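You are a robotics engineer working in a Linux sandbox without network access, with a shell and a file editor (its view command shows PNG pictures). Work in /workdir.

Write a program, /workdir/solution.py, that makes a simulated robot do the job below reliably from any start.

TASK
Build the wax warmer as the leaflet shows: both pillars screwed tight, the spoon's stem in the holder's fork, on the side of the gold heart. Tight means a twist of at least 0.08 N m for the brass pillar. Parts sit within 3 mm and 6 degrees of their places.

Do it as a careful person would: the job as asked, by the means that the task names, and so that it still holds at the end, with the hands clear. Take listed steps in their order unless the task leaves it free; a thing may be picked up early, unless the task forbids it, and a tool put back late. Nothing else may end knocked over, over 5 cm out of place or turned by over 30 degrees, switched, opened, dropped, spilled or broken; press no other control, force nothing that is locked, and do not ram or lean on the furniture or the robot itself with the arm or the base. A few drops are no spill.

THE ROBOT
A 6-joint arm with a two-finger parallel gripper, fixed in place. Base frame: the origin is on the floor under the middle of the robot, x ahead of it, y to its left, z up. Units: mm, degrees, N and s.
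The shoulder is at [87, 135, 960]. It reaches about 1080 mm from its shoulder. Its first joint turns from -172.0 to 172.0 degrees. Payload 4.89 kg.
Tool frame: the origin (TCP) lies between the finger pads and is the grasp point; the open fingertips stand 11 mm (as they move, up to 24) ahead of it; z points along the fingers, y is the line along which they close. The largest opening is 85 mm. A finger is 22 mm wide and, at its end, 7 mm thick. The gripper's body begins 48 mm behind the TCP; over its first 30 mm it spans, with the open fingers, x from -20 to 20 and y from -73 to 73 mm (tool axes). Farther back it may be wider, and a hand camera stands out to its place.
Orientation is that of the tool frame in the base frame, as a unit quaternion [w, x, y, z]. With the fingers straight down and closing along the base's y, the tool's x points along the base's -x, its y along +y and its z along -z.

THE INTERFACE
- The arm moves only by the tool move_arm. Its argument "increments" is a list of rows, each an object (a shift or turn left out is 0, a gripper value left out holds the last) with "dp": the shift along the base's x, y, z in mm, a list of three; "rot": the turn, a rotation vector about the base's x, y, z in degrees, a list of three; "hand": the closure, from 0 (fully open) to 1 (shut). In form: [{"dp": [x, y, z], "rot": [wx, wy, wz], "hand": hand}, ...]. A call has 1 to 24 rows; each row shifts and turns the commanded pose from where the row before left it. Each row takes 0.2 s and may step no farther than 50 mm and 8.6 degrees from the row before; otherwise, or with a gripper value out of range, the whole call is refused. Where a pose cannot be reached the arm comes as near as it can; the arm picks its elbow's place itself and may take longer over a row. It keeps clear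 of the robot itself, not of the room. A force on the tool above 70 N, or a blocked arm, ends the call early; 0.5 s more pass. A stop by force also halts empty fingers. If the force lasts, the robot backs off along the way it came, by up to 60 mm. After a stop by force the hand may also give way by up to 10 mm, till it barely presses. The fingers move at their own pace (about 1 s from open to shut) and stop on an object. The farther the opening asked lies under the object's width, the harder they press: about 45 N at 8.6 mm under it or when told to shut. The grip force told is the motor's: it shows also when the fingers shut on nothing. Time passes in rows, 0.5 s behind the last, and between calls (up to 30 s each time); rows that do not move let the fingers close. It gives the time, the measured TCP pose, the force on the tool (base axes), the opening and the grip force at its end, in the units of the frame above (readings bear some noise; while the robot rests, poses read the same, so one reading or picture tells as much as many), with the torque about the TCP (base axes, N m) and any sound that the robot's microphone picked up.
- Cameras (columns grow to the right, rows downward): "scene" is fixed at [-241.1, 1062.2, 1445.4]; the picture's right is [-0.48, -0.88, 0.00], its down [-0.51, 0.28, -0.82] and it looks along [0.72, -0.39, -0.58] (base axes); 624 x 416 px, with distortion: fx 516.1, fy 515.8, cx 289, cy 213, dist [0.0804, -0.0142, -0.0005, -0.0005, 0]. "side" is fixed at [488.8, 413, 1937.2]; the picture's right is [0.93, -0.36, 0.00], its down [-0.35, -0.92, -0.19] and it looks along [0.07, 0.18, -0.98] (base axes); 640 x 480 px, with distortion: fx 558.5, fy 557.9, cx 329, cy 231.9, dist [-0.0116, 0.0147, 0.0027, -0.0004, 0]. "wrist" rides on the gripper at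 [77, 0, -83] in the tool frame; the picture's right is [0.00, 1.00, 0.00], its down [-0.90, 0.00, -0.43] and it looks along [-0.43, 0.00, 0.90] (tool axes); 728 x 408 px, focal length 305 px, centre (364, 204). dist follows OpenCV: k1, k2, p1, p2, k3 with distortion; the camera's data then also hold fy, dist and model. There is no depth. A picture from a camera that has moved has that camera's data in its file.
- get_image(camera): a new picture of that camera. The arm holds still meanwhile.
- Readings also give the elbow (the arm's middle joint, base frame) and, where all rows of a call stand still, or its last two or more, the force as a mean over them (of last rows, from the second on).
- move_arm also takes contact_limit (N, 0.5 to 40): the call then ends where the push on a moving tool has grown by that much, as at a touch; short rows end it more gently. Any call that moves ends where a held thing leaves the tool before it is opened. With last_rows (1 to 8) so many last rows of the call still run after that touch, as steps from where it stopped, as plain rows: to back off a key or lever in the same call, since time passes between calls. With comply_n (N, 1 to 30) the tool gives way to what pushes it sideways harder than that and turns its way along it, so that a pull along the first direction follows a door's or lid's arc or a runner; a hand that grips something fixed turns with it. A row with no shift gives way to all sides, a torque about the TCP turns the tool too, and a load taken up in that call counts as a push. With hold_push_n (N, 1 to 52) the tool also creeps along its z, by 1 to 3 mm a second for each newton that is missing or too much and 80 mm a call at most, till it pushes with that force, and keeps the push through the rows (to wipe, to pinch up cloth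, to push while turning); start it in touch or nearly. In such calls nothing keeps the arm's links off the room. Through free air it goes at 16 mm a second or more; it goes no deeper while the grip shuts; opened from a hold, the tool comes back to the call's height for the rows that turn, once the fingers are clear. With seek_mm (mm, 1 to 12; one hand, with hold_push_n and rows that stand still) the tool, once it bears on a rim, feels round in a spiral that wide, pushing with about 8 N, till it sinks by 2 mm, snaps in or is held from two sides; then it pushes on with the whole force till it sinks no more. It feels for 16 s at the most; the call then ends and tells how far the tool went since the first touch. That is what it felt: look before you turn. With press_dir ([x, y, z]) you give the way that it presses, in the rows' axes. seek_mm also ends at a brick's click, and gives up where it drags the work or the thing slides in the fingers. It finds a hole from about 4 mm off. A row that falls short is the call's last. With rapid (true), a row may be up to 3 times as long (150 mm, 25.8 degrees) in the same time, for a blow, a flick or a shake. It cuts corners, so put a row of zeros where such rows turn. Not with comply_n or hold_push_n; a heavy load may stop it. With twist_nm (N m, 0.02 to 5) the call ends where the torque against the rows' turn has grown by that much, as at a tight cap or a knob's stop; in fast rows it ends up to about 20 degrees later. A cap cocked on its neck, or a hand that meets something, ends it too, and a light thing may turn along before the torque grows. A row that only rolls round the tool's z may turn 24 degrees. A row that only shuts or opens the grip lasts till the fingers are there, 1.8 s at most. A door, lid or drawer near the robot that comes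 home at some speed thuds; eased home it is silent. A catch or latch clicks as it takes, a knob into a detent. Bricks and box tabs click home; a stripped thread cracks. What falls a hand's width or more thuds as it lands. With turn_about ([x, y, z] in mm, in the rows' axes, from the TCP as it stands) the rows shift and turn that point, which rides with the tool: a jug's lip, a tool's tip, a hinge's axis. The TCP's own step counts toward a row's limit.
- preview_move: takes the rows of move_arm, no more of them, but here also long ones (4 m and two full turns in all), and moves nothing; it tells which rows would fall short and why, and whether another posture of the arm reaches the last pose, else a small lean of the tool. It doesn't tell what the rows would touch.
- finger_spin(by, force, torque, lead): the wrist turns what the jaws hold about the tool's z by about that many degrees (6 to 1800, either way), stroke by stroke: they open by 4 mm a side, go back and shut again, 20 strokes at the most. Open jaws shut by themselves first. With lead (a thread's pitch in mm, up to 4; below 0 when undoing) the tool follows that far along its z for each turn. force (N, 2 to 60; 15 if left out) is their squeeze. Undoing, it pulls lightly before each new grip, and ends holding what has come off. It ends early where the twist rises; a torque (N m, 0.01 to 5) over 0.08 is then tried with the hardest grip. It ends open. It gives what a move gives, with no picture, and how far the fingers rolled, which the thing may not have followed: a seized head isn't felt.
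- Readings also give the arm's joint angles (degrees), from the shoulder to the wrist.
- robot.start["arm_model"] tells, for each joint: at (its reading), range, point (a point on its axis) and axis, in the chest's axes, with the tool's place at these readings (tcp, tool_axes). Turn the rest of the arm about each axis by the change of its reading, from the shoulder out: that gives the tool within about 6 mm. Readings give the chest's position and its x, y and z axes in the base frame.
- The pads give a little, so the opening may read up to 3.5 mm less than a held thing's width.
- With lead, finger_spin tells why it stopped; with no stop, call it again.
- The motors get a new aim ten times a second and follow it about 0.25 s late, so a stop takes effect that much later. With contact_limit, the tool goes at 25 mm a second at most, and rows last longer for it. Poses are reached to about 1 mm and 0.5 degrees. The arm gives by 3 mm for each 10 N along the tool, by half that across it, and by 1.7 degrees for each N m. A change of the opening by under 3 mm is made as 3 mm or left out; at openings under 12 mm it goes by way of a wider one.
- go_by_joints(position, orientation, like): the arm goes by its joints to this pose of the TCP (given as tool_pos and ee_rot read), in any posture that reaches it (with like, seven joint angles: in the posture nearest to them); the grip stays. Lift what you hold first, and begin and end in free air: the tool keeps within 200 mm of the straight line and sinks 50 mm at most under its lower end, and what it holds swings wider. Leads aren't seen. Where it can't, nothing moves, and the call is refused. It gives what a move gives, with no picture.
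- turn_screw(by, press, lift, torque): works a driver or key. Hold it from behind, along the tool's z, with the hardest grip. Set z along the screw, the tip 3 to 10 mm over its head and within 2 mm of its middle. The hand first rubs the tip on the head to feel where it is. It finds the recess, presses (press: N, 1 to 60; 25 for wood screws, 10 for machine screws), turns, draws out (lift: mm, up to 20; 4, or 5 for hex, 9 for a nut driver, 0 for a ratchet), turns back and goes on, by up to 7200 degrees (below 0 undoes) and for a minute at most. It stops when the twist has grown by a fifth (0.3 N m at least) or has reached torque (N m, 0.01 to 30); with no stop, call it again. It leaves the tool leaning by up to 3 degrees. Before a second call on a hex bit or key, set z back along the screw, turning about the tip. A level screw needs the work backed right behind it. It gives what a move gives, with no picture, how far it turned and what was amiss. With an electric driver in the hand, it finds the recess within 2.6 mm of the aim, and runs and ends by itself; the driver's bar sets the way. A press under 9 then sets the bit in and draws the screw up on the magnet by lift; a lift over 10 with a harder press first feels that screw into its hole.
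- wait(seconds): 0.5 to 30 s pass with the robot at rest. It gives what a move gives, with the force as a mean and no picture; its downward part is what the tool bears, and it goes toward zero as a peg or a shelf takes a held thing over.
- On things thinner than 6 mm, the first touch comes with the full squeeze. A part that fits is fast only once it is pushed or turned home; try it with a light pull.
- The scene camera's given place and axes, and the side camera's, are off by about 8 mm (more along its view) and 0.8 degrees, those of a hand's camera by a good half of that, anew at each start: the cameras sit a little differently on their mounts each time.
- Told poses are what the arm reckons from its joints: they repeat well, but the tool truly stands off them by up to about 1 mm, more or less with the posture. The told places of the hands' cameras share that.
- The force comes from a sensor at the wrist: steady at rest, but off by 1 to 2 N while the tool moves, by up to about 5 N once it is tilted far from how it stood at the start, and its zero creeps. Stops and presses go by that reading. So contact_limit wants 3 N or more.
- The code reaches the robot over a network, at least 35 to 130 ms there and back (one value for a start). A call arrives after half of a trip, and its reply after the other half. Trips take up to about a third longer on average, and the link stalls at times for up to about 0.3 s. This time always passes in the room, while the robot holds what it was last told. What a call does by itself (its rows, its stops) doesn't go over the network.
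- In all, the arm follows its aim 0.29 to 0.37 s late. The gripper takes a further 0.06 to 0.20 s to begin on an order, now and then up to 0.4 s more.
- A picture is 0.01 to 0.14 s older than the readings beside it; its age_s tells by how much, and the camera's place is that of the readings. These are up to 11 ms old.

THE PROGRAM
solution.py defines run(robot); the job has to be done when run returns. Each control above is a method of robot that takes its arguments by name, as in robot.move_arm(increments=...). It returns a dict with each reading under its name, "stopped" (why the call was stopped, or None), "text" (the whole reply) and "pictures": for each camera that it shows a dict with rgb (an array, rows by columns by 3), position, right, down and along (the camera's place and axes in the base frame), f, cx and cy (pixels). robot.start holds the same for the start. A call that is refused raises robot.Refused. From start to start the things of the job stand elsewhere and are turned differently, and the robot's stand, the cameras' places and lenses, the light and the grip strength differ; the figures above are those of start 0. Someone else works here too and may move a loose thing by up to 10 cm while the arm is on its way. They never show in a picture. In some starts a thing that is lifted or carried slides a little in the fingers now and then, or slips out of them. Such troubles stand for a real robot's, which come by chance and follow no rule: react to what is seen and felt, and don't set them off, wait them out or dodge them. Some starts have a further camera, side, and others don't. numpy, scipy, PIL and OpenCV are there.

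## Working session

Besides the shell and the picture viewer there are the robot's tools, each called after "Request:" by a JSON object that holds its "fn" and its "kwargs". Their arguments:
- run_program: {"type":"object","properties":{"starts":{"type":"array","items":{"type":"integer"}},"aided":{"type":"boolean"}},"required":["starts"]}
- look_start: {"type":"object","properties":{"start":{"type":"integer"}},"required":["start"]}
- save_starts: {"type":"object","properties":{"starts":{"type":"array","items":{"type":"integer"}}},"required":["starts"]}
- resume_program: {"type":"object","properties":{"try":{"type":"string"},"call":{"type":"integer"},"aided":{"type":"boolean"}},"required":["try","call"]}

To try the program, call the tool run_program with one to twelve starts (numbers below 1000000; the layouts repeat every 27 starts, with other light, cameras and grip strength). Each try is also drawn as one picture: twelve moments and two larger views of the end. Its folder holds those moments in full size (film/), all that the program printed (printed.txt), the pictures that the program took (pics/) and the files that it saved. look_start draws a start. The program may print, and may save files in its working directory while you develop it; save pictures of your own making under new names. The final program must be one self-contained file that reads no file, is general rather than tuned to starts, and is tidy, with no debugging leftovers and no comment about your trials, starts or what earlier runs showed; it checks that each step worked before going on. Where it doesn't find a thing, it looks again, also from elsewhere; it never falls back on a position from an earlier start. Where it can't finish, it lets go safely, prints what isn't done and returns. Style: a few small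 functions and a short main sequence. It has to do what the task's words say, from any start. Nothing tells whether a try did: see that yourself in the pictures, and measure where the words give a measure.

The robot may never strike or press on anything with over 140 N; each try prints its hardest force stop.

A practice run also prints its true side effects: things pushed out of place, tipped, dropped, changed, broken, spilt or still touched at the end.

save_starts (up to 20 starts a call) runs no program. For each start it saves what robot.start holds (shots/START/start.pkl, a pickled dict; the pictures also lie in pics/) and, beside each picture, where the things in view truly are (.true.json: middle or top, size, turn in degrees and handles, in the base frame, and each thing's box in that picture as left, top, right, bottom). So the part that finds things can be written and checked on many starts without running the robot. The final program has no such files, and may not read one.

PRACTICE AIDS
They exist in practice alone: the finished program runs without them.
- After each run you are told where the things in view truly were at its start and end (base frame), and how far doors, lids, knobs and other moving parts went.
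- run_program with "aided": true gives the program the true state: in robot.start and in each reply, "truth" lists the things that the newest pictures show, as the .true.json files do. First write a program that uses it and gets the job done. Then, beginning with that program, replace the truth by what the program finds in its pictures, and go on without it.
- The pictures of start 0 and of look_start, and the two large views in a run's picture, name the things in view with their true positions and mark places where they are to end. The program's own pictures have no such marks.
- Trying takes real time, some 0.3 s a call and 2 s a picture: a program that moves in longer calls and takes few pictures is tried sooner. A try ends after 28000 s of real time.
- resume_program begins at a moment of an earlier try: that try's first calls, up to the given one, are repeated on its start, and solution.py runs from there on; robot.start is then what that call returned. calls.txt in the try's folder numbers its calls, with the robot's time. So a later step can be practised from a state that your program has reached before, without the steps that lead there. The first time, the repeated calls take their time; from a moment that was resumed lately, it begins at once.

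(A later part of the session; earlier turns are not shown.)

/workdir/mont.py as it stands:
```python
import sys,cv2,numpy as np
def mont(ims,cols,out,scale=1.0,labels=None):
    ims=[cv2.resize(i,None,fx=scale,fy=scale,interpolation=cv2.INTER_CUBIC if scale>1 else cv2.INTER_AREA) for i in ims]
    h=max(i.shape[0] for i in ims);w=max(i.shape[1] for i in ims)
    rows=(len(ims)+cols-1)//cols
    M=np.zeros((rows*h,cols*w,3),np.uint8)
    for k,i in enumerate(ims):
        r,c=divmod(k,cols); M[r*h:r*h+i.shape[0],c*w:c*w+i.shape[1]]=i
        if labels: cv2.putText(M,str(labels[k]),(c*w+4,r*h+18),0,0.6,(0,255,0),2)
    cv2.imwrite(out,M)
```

View /workdir/v/a.png

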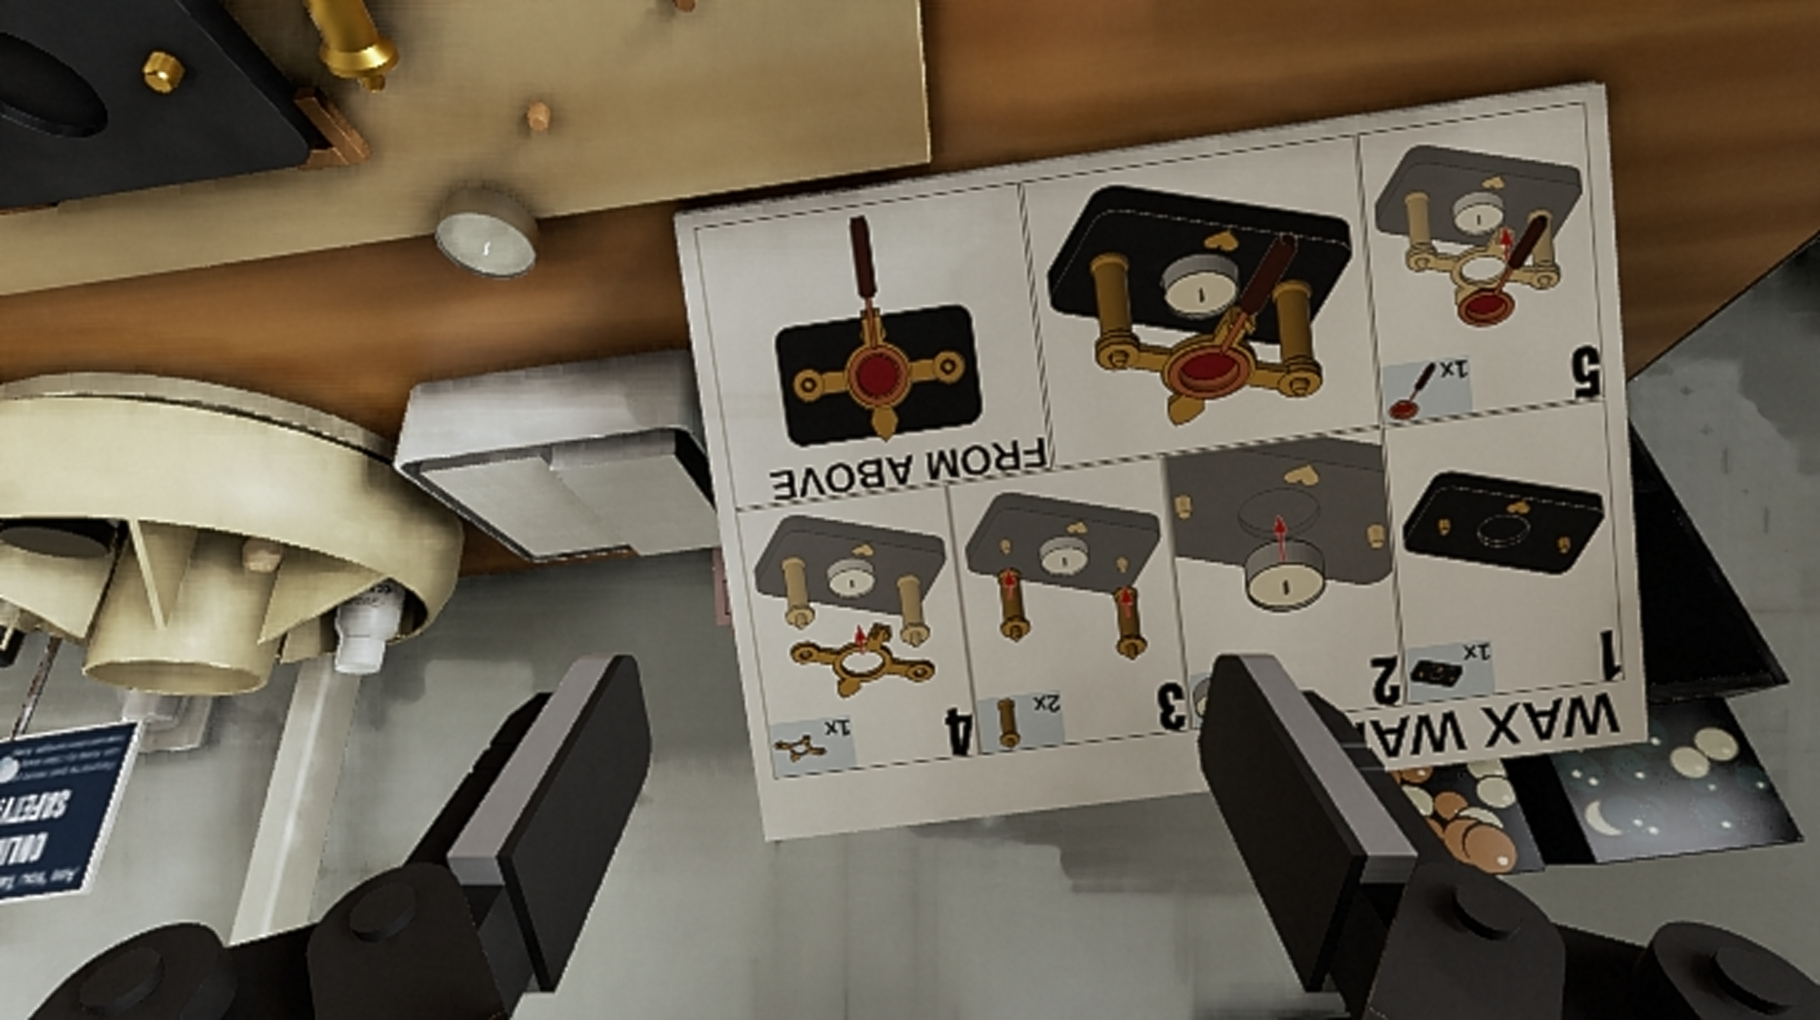

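View /workdir/v/b.png

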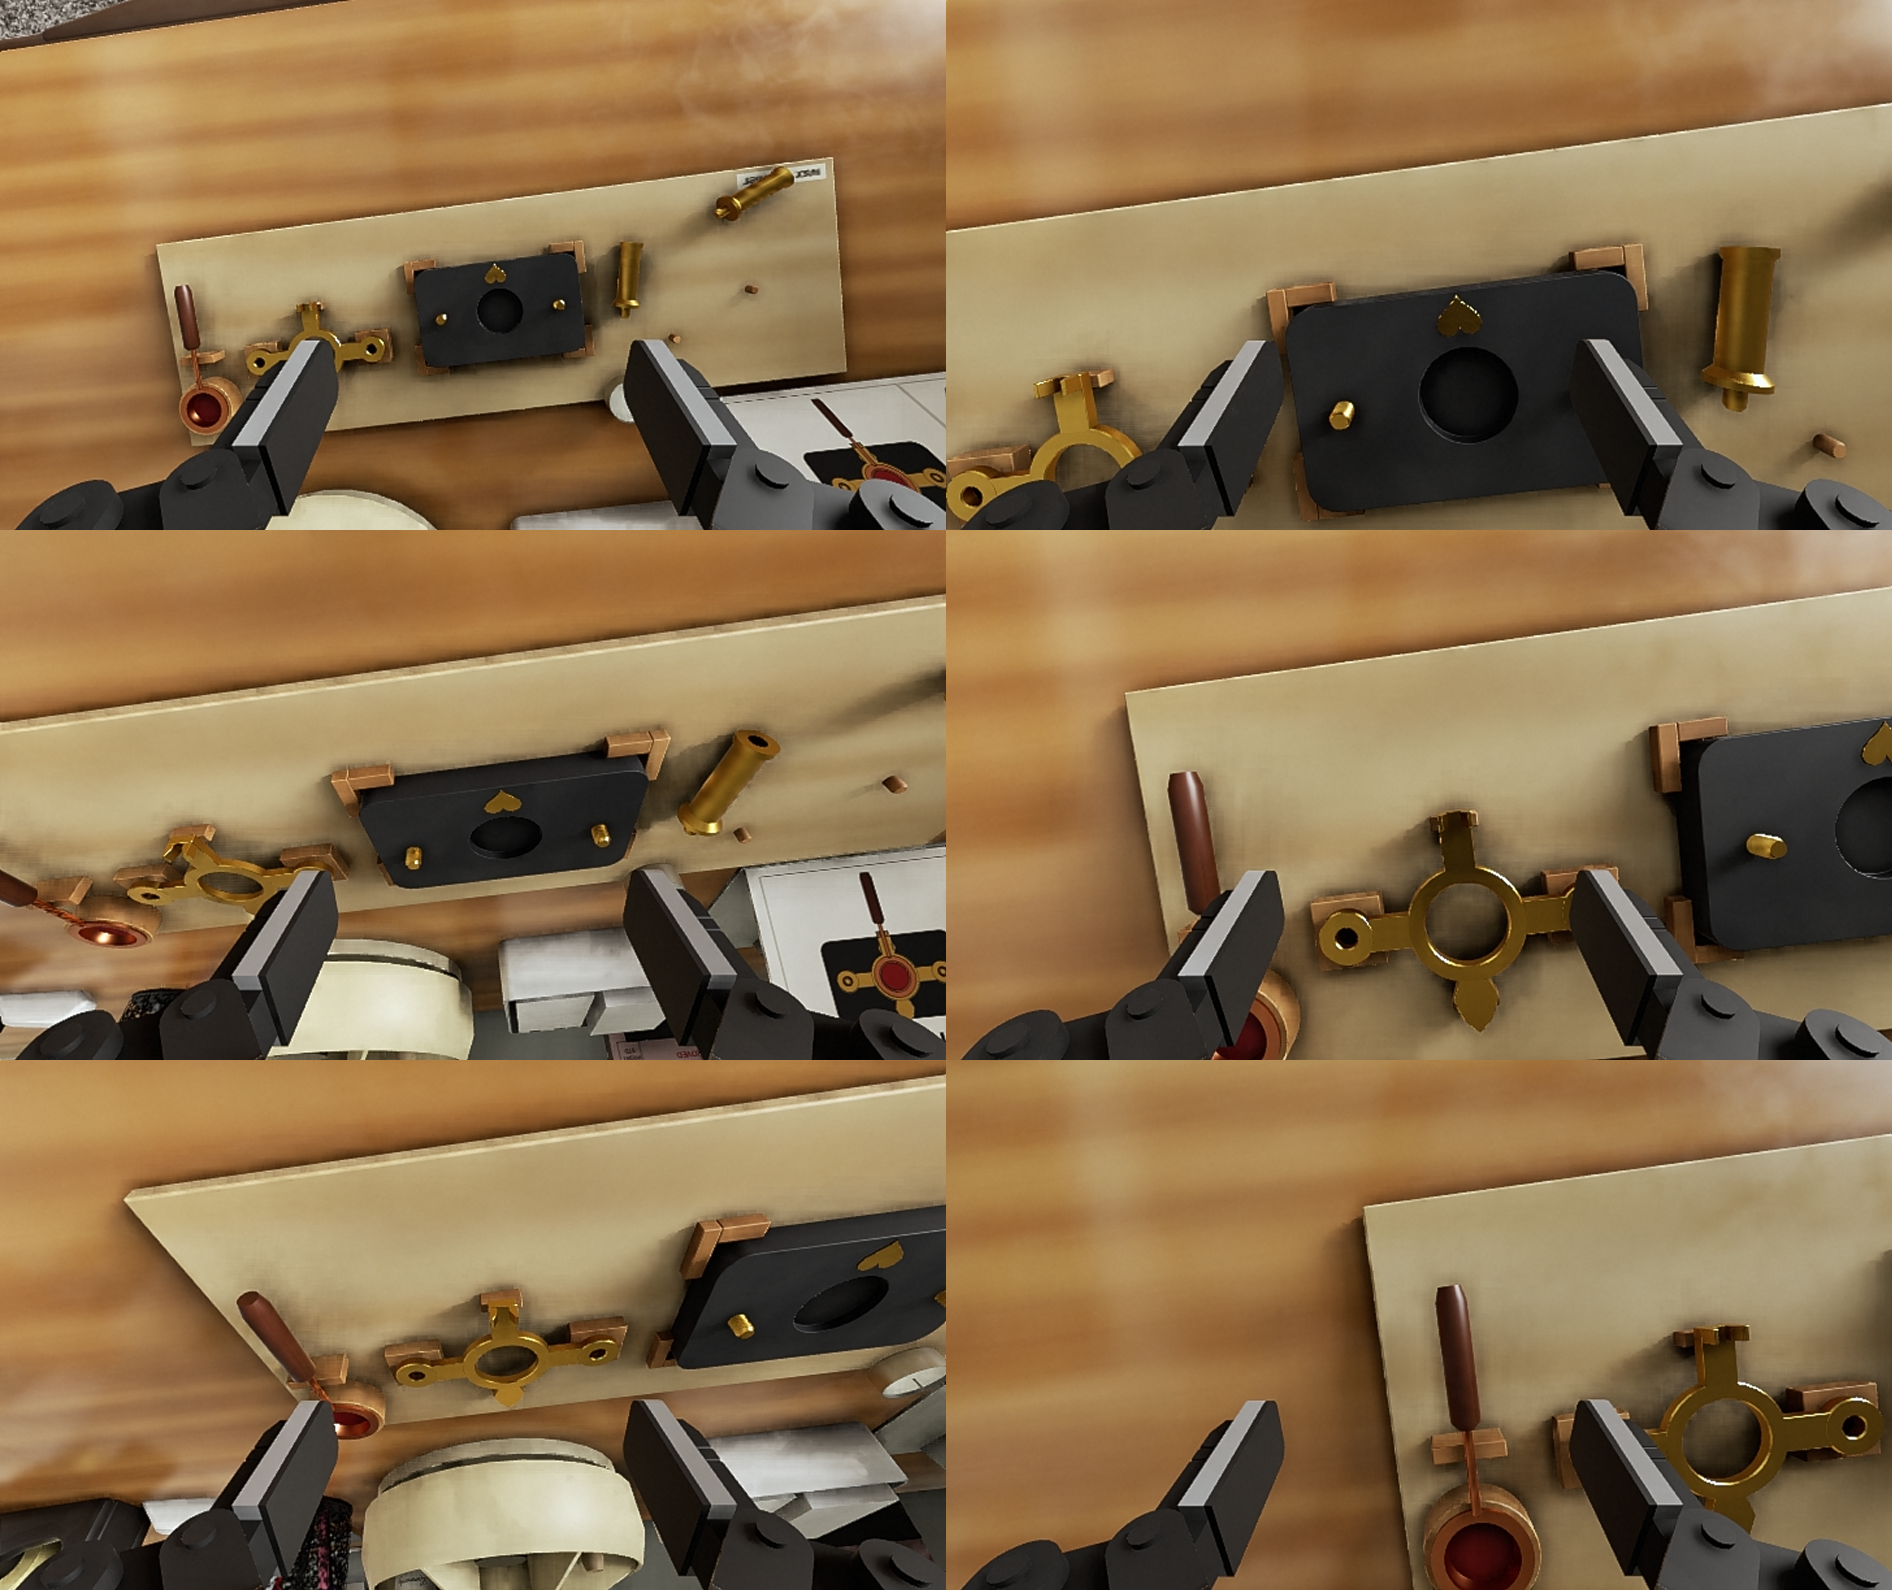

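View /workdir/v/c.png

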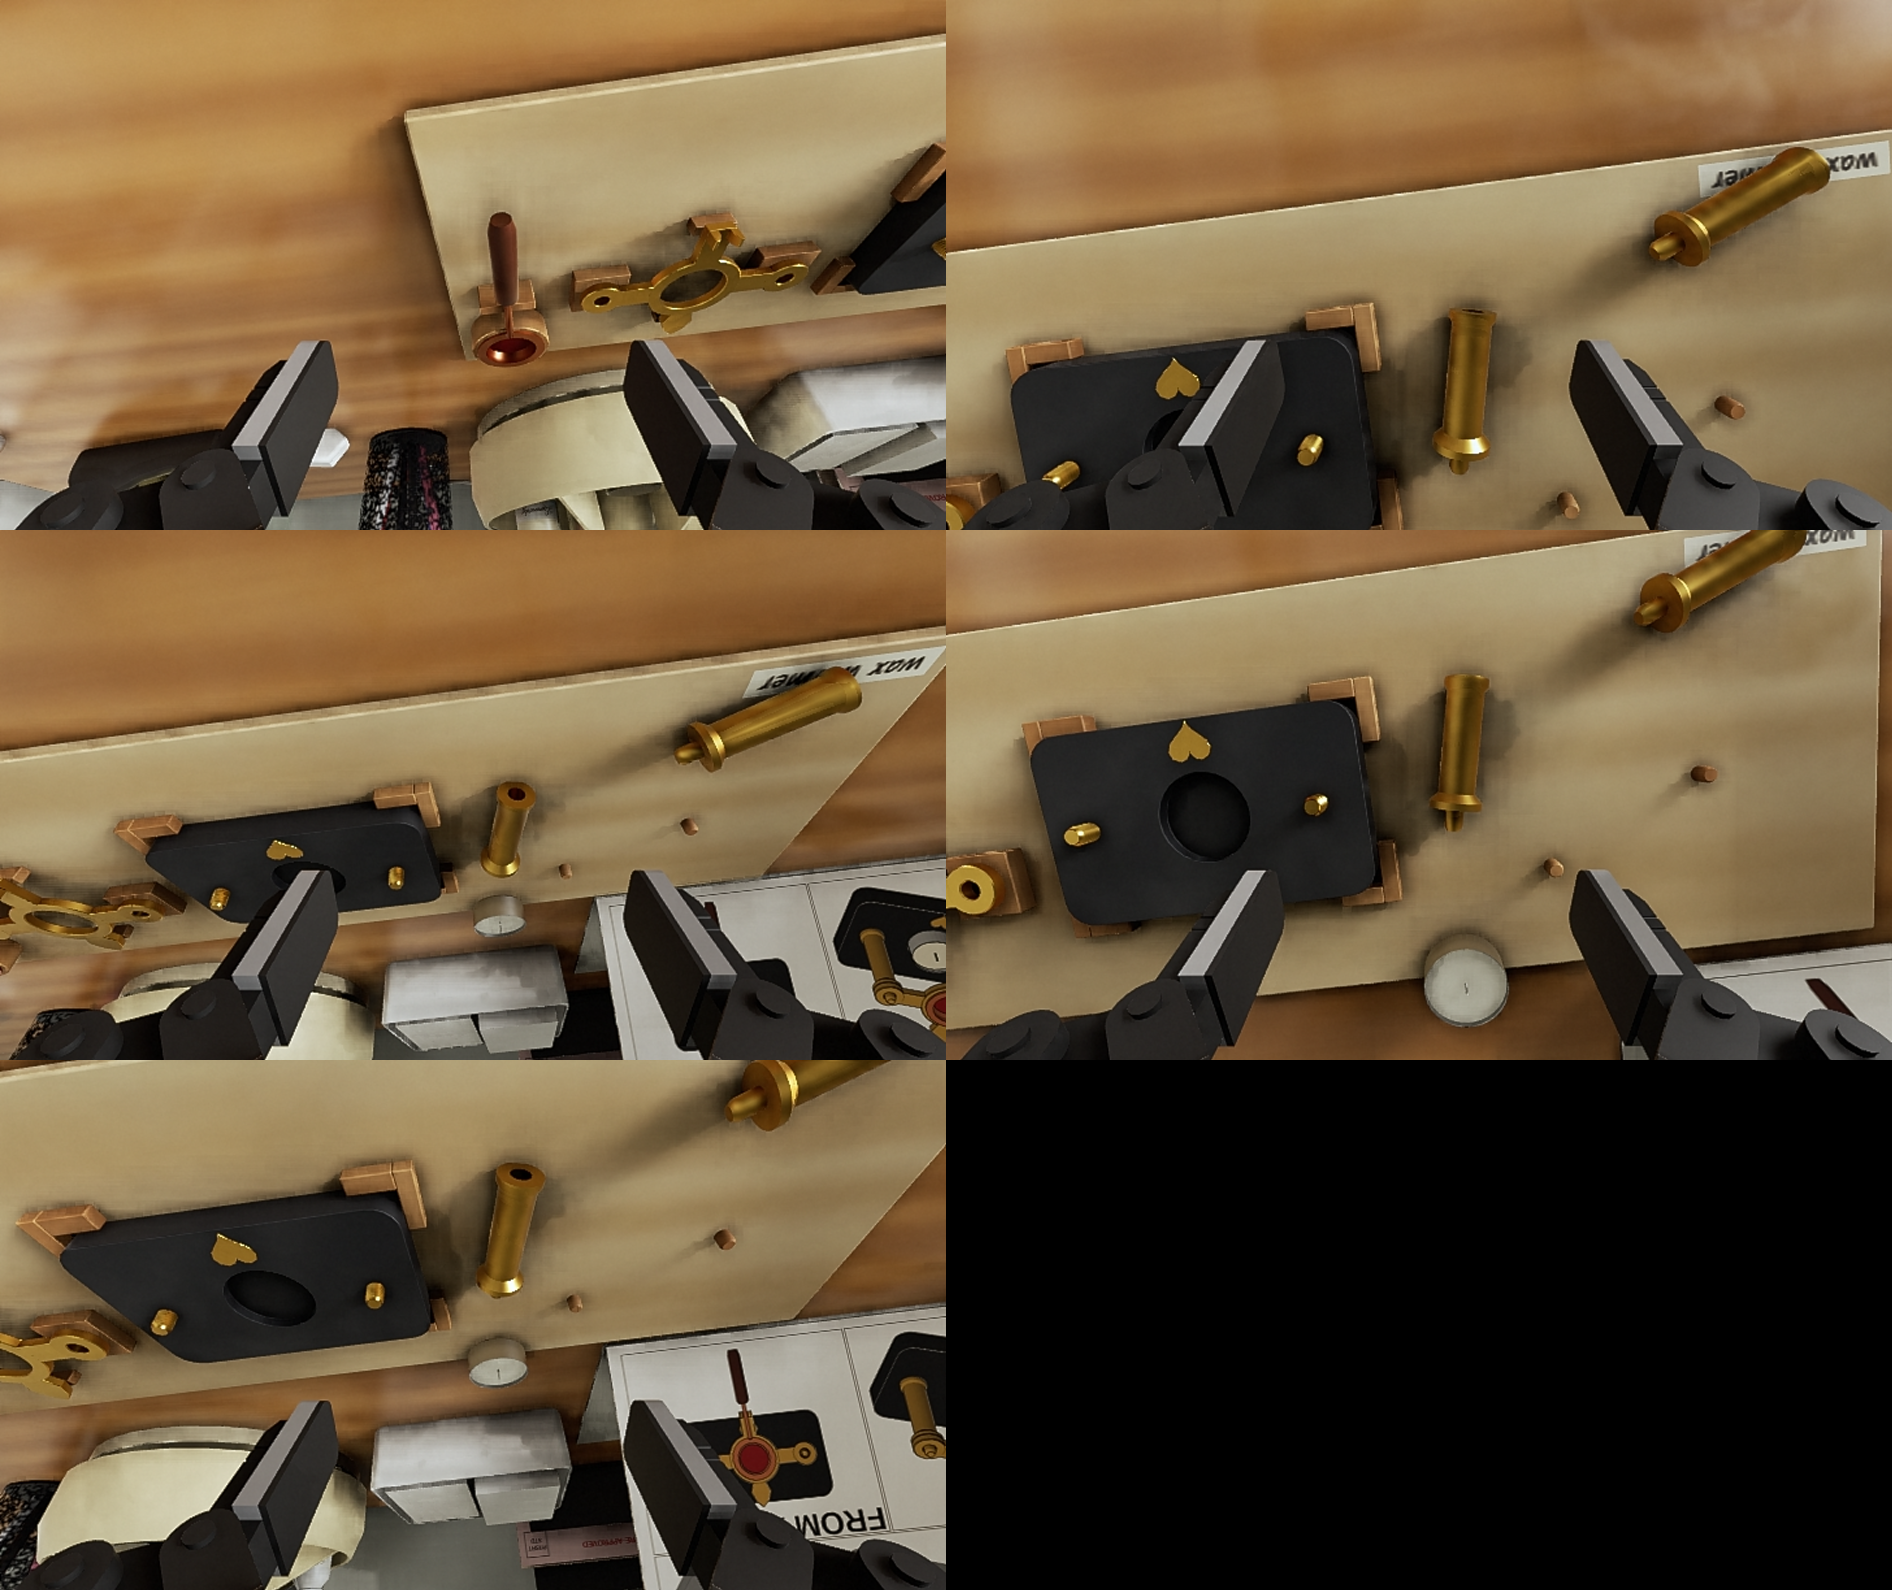

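View /workdir/runs/003_start2/film.png

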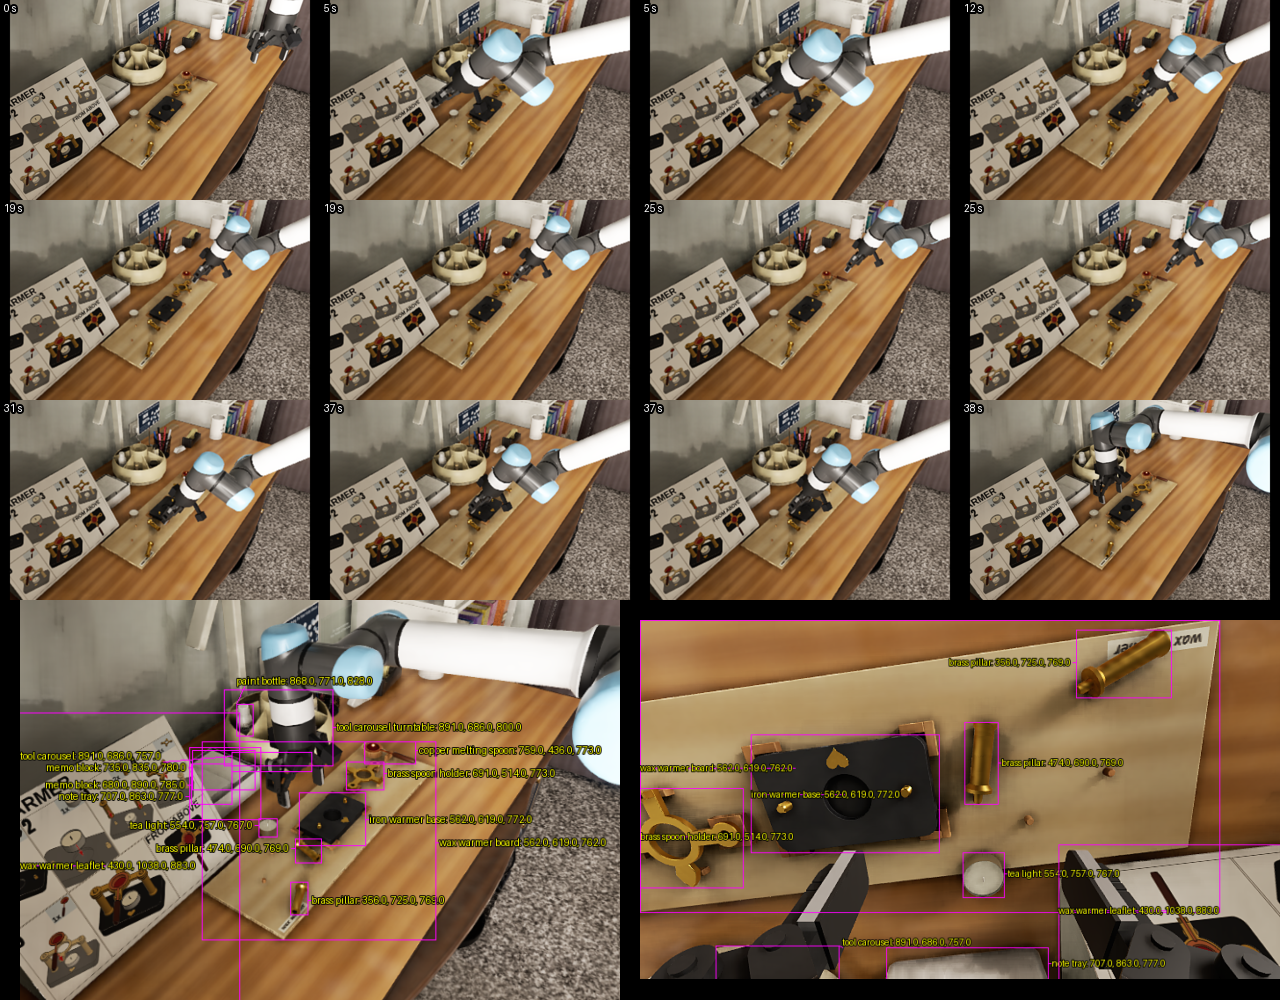

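```bash
cd /workdir; cat > lib_explore.py <<'E'
import numpy as np, pickle, cv2
from scipy.spatial.transform import Rotation as Rot
def quat2R(q): return Rot.from_quat([q[1],q[2],q[3],q[0]]).as_matrix()
def Rz(a): return Rot.from_euler('z',a,degrees=True).as_matrix()
def Ry(a): return Rot.from_euler('y',a,degrees=True).as_matrix()
def Rx(a): return Rot.from_euler('x',a,degrees=True).as_matrix()
DOWN=np.diag([-1.,1,-1])
CAM=np.array([77.,0,-83]); CAM_ALONG=np.array([-0.43,0,0.903])
def brief(o):
    return ' | '.join(l for l in o['text'].split('\n') if not l.startswith(('chest','elbow','joints allow')))
class Arm:
    def __init__(s,robot):
        s.r=robot; s.upd(robot.start); s.n=0
    def upd(s,o):
        s.last=o
        s.p=np.array(o['tool_pos']); s.R=quat2R(o['ee_rot'])
        if o['stopped']: print('STOP',o['stopped'])
        return o
    def go(s,p,R=None,hand=None,step=45,astep=8,**kw):
        R=s.R if R is None else R
        p=np.array(p,float); d=p-s.p; w=Rot.from_matrix(R@s.R.T).as_rotvec(degrees=True)
        n=int(max(1,np.ceil(np.linalg.norm(d)/step),np.ceil(np.linalg.norm(w)/astep)))
        row={'dp':(d/n).tolist(),'rot':(w/n).tolist()}
        if hand is not None: row['hand']=hand
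        while n>0:
            k=min(n,24); n-=k
            o=s.r.move_arm(increments=[row]*k,**kw)
            if o['stopped']: return s.upd(o)
        s.upd(o)
        e=np.linalg.norm(s.p-p); ea=np.linalg.norm(Rot.from_matrix(R@s.R.T).as_rotvec(degrees=True))
        if e>1 or ea>0.5: print('off',round(e,1),round(ea,1),[k for k in o if 'reach' in k])
        return o
    def hand(s,h):
        return s.upd(s.r.move_arm(increments=[{'hand':h}]))
    def pic(s,name,cam='wrist'):
        o=s.r.get_image(camera=cam)
        pickle.dump(o,open(f'{name}.pkl','wb'))
        return o
    def look(s,target,dist,yaw,pitch):
        # pitch: camera's angle from vertical
        R=Rz(yaw)@Ry(25.5-pitch)@DOWN
        c=np.array(target,float)-dist*(R@CAM_ALONG)
        return s.go(c-R@CAM,R)
E
cat lib_explore.py > solution.py; cat >> solution.py <<'E'
def run(robot):
    a=Arm(robot)
    b=np.array([562,619,772.])
    a.look(b,250,45,25)
    for nm,t in [('base',b),('holder',[691,514,773]),('spoon',[759,436,773]),('pil',[474,690,769]),('tea',[554,757,767])]:
        a.look(t,200,45,25)
        for k,(yaw,pitch,d) in enumerate([(45,10,150),(45,50,135),(-25,45,140),(-70,20,150),(45,25,150),(115,45,140),(160,20,150)]):
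            if nm=='tea' and k in(2,3,5,6): continue
            o=a.look(t,d+(25 if nm=='base' else 0),yaw,pitch)
            o=a.upd(robot.wait(seconds=0.5))
            a.pic(f'{nm}{k}')
        a.look(t,200,45,25)
    a.look(b,250,45,25)
    for h in [0,0.2,0.4,0.5,0.6,0.7,0.8,0.9,1.0]:
        o=a.hand(h); print(h,brief(o)); a.pic(f'hand{int(h*10)}')
E
```

```text
(no output)
```

Request:
{"fn": "run_program", "kwargs": {"starts": [2]}}

```text
start 2: the program ran to its end; ended at 148 s after 123 calls; force stops 0; side effects: none; picture: runs/004_start2/film.png
truly, at the start (base frame, mm): tea light middle [554.0, 757.0, 767.0], turned 128.0 degrees; brass spoon holder middle [691.0, 514.0, 773.0], turned -45.0 degrees; copper melting spoon middle [759.0, 436.0, 773.0], turned -45.0 degrees; brass pillar middle [356.0, 725.0, 769.0], turned 157.0 degrees; brass pillar middle [474.0, 690.0, 769.0], turned -147.0 degrees; iron warmer base middle [562.0, 619.0, 772.0], turned -45.0 degrees
truly, at the end (base frame, mm): tea light middle [554.0, 757.0, 767.0], turned 128.0 degrees; brass spoon holder middle [691.0, 514.0, 773.0], turned -45.0 degrees; copper melting spoon middle [759.0, 436.0, 773.0], turned -45.0 degrees; brass pillar middle [356.0, 725.0, 769.0], turned 157.0 degrees; brass pillar middle [474.0, 690.0, 769.0], turned -147.0 degrees; iron warmer base middle [562.0, 619.0, 772.0], turned -45.0 degrees; wax warmer board middle [562.0, 619.0, 762.0], turned -45.0 degrees; ink dauber middle [806.0, 709.0, 809.0], turned -45.0 degrees; glitter jar middle [829.0, 624.0, 806.0], turned -45.0 degrees; memo block middle [735.0, 835.0, 780.0], turned -45.0 degrees; note tray middle [707.0, 863.0, 777.0], turned -45.0 degrees;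 memo block middle [680.0, 890.0, 785.0], turned -45.0 degrees; tool carousel turntable middle [891.0, 686.0, 800.0], turned to -0.0 degrees (shut 0.0, open 360.0); paint bottle middle [868.0, 771.0, 828.0], turned -45.0 degrees; paint bottle middle [914.0, 601.0, 828.0], turned -45.0 degrees; tool carousel middle [891.0, 686.0, 757.0], turned -45.0 degrees
truly, parts that move: tool carousel turntable turns from 0 (shut) to 360 (open) degrees: -0 at the start, -0 to -0 on the way, -0 at the end
: [-0.004, -0.383, 0.924, -0.001] | force: [-0.1, 0.3, 0.1] | mean force: [0.0, 0.2, -0.01] | wrist_torque: [-0.04, -0.01, -0.01] | opening: 85.3 | finger_force: 0.0 | joint angles: [41.1, 42.0, 0.0, 65.4, 106.9, 89.9, -3.9]
0.2 time: 139.1 | tool_pos: [541.4, 598.6, 916.0] | ee_rot: [-0.004, -0.383, 0.924, -0.001] | force: [0.1, 0.3, -0.1] | mean force: [0.01, 0.21, -0.02] | wrist_torque: [-0.03, 0.03, -0.01] | opening: 68.3 | finger_force: 0.0 | joint angles: [41.1, 42.0, 0.0, 65.4, 106.9, 89.9, -3.9]
0.4 time: 140.6 | tool_pos: [541.5, 598.6, 916.0] | ee_rot: [-0.004, -0.383, 0.924, -0.001] | force: [-0.2, 0.3, -0.1] | mean force: [0.0, 0.26, -0.01] | wrist_torque: [-0.03, -0.02, -0.01] | opening: 51.3 | finger_force: 0.1 | joint angles: [41.1, 42.0, 0.0, 65.4, 106.9, 89.9, -3.9]
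0.5 time: 141.8 | tool_pos: [541.5, 598.6, 916.0] | ee_rot: [-0.004, -0.383, 0.924, -0.001] | force: [0.0, 0.3, -0.2] | mean force: [-0.03, 0.21, -0.03] | wrist_torque: [-0.04, 0.0, -0.01] | opening: 42.4 | finger_force: 0.2 | joint angles: [41.1, 42.0, 0.0, 65.4, 106.9, 89.9, -3.9]
0.6 time: 143.3 | tool_pos: [541.5, 598.6, 916.0] | ee_rot: [-0.004, -0.383, 0.924, -0.001] | force: [0.0, 0.2, -0.1] | mean force: [-0.07, 0.21, -0.06] | wrist_torque: [-0.03, 0.01, -0.02] | opening: 34.3 | finger_force: 0.1 | joint angles: [41.1, 42.0, 0.0, 65.4, 106.9, 89.9, -3.9]
0.7 time: 144.5 | tool_pos: [541.5, 598.6, 916.0] | ee_rot: [-0.004, -0.383, 0.924, -0.001] | force: [-0.2, 0.3, -0.1] | mean force: [-0.07, 0.22, -0.08] | wrist_torque: [-0.04, -0.02, -0.01] | opening: 25.1 | finger_force: 0.1 | joint angles: [41.1, 42.0, 0.0, 65.4, 106.9, 89.9, -3.9]
0.8 time: 145.8 | tool_pos: [541.5, 598.6, 916.0] | ee_rot: [-0.004, -0.383, 0.924, -0.001] | force: [0.0, 0.3, 0.0] | mean force: [-0.07, 0.25, -0.03] | wrist_torque: [-0.04, 0.0, -0.01] | opening: 17.3 | finger_force: 0.0 | joint angles: [41.1, 42.0, 0.0, 65.4, 106.9, 89.9, -3.9]
0.9 time: 147.0 | tool_pos: [541.5, 598.6, 916.0] | ee_rot: [-0.004, -0.383, 0.924, -0.001] | force: [-0.1, 0.1, 0.1] | mean force: [-0.05, 0.22, -0.01] | wrist_torque: [-0.02, 0.0, -0.01] | opening: 8.4 | finger_force: 0.1 | joint angles: [41.1, 42.0, 0.0, 65.4, 106.9, 89.9, -3.9]
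1.0 time: 148.3 | tool_pos: [541.5, 598.6, 916.0] | ee_rot: [-0.004, -0.383, 0.924, -0.001] | force: [0.0, 0.3, 0.0] | mean force: [-0.06, 0.19, -0.02] | wrist_torque: [-0.03, 0.01, -0.01] | opening: 0.0 | finger_force: 30.8 | joint angles: [41.1, 42.0, 0.0, 65.4, 106.9, 89.9, -3.9]
```

```bash
cd /workdir; head -c 1500 runs/004_start2/printed.txt; cat >> mont.py <<'E'
import pickle
def P(run,n): return pickle.load(open(f'runs/{run}/{n}.pkl','rb'))['pictures']['wrist']
def L(run,n): return P(run,n)['rgb'][...,::-1].copy()
E
python3 -c "
from mont import *
r='004_start2'
mont([L(r,f'holder{k}')[94:314,214:514] for k in (0,1,2,3,5,6)],3,'v/a.png',2.1)
mont([L(r,f'spoon{k}')[94:314,194:534] for k in (0,1,2,3,5,6)],3,'v/b.png',1.85)
mont([L(r,f'pil{k}')[114:294,264:464] for k in (0,2,3,5)]+[L(r,f'tea{k}')[114:294,264:464] for k in (0,1)]+[L(r,f'base{k}')[114:294,264:464] for k in (1,2)],4,'v/c.png',2.3)
"
```

```text
off 1.1 0.2 []
off 1.1 0.4 []
off 1.5 0.2 []
off 1.3 0.2 []
off 2.0 0.0 []
off 1.1 0.2 []
off 49.7 12.6 ['out of reach, approached as far as the arm can']
off 1.2 0.3 []
off 1.0 0.1 []
0 time: 137.6 | tool_pos: [541.4, 598.6, 916.0] | ee_rot: [-0.004, -0.383, 0.924, -0.001] | force: [-0.1, 0.3, 0.1] | mean force: [0.0, 0.2, -0.01] | wrist_torque: [-0.04, -0.01, -0.01] | opening: 85.3 | finger_force: 0.0 | joint angles: [41.1, 42.0, 0.0, 65.4, 106.9, 89.9, -3.9]
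0.2 time: 139.1 | tool_pos: [541.4, 598.6, 916.0] | ee_rot: [-0.004, -0.383, 0.924, -0.001] | force: [0.1, 0.3, -0.1] | mean force: [0.01, 0.21, -0.02] | wrist_torque: [-0.03, 0.03, -0.01] | opening: 68.3 | finger_force: 0.0 | joint angles: [41.1, 42.0, 0.0, 65.4, 106.9, 89.9, -3.9]
0.4 time: 140.6 | tool_pos: [541.5, 598.6, 916.0] | ee_rot: [-0.004, -0.383, 0.924, -0.001] | force: [-0.2, 0.3, -0.1] | mean force: [0.0, 0.26, -0.01] | wrist_torque: [-0.03, -0.02, -0.01] | opening: 51.3 | finger_force: 0.1 | joint angles: [41.1, 42.0, 0.0, 65.4, 106.9, 89.9, -3.9]
0.5 time: 141.8 | tool_pos: [541.5, 598.6, 916.0] | ee_rot: [-0.004, -0.383, 0.924, -0.001] | force: [0.0, 0.3, -0.2] | mean force: [-0.03, 0.21, -0.03] | wrist_torque: [-0.04, 0.0, -0.01] | opening: 42.4 | finger_force: 0.2 | joint angles: [41.1, 42.0, 0.0, 65.4, 106.9, 89.9, -3.9]
0.6 time: 143.3 | tool_pos: [541.5, 598.6, 916.0] | ee_rot: [-0.004, -0.383, 0.924, -0.001] | force: [0.0, 0.2, -0.1] | mean force: [-0.07, 0.21, -0.06] | wrist_torque: [-0.03, 0.01
```

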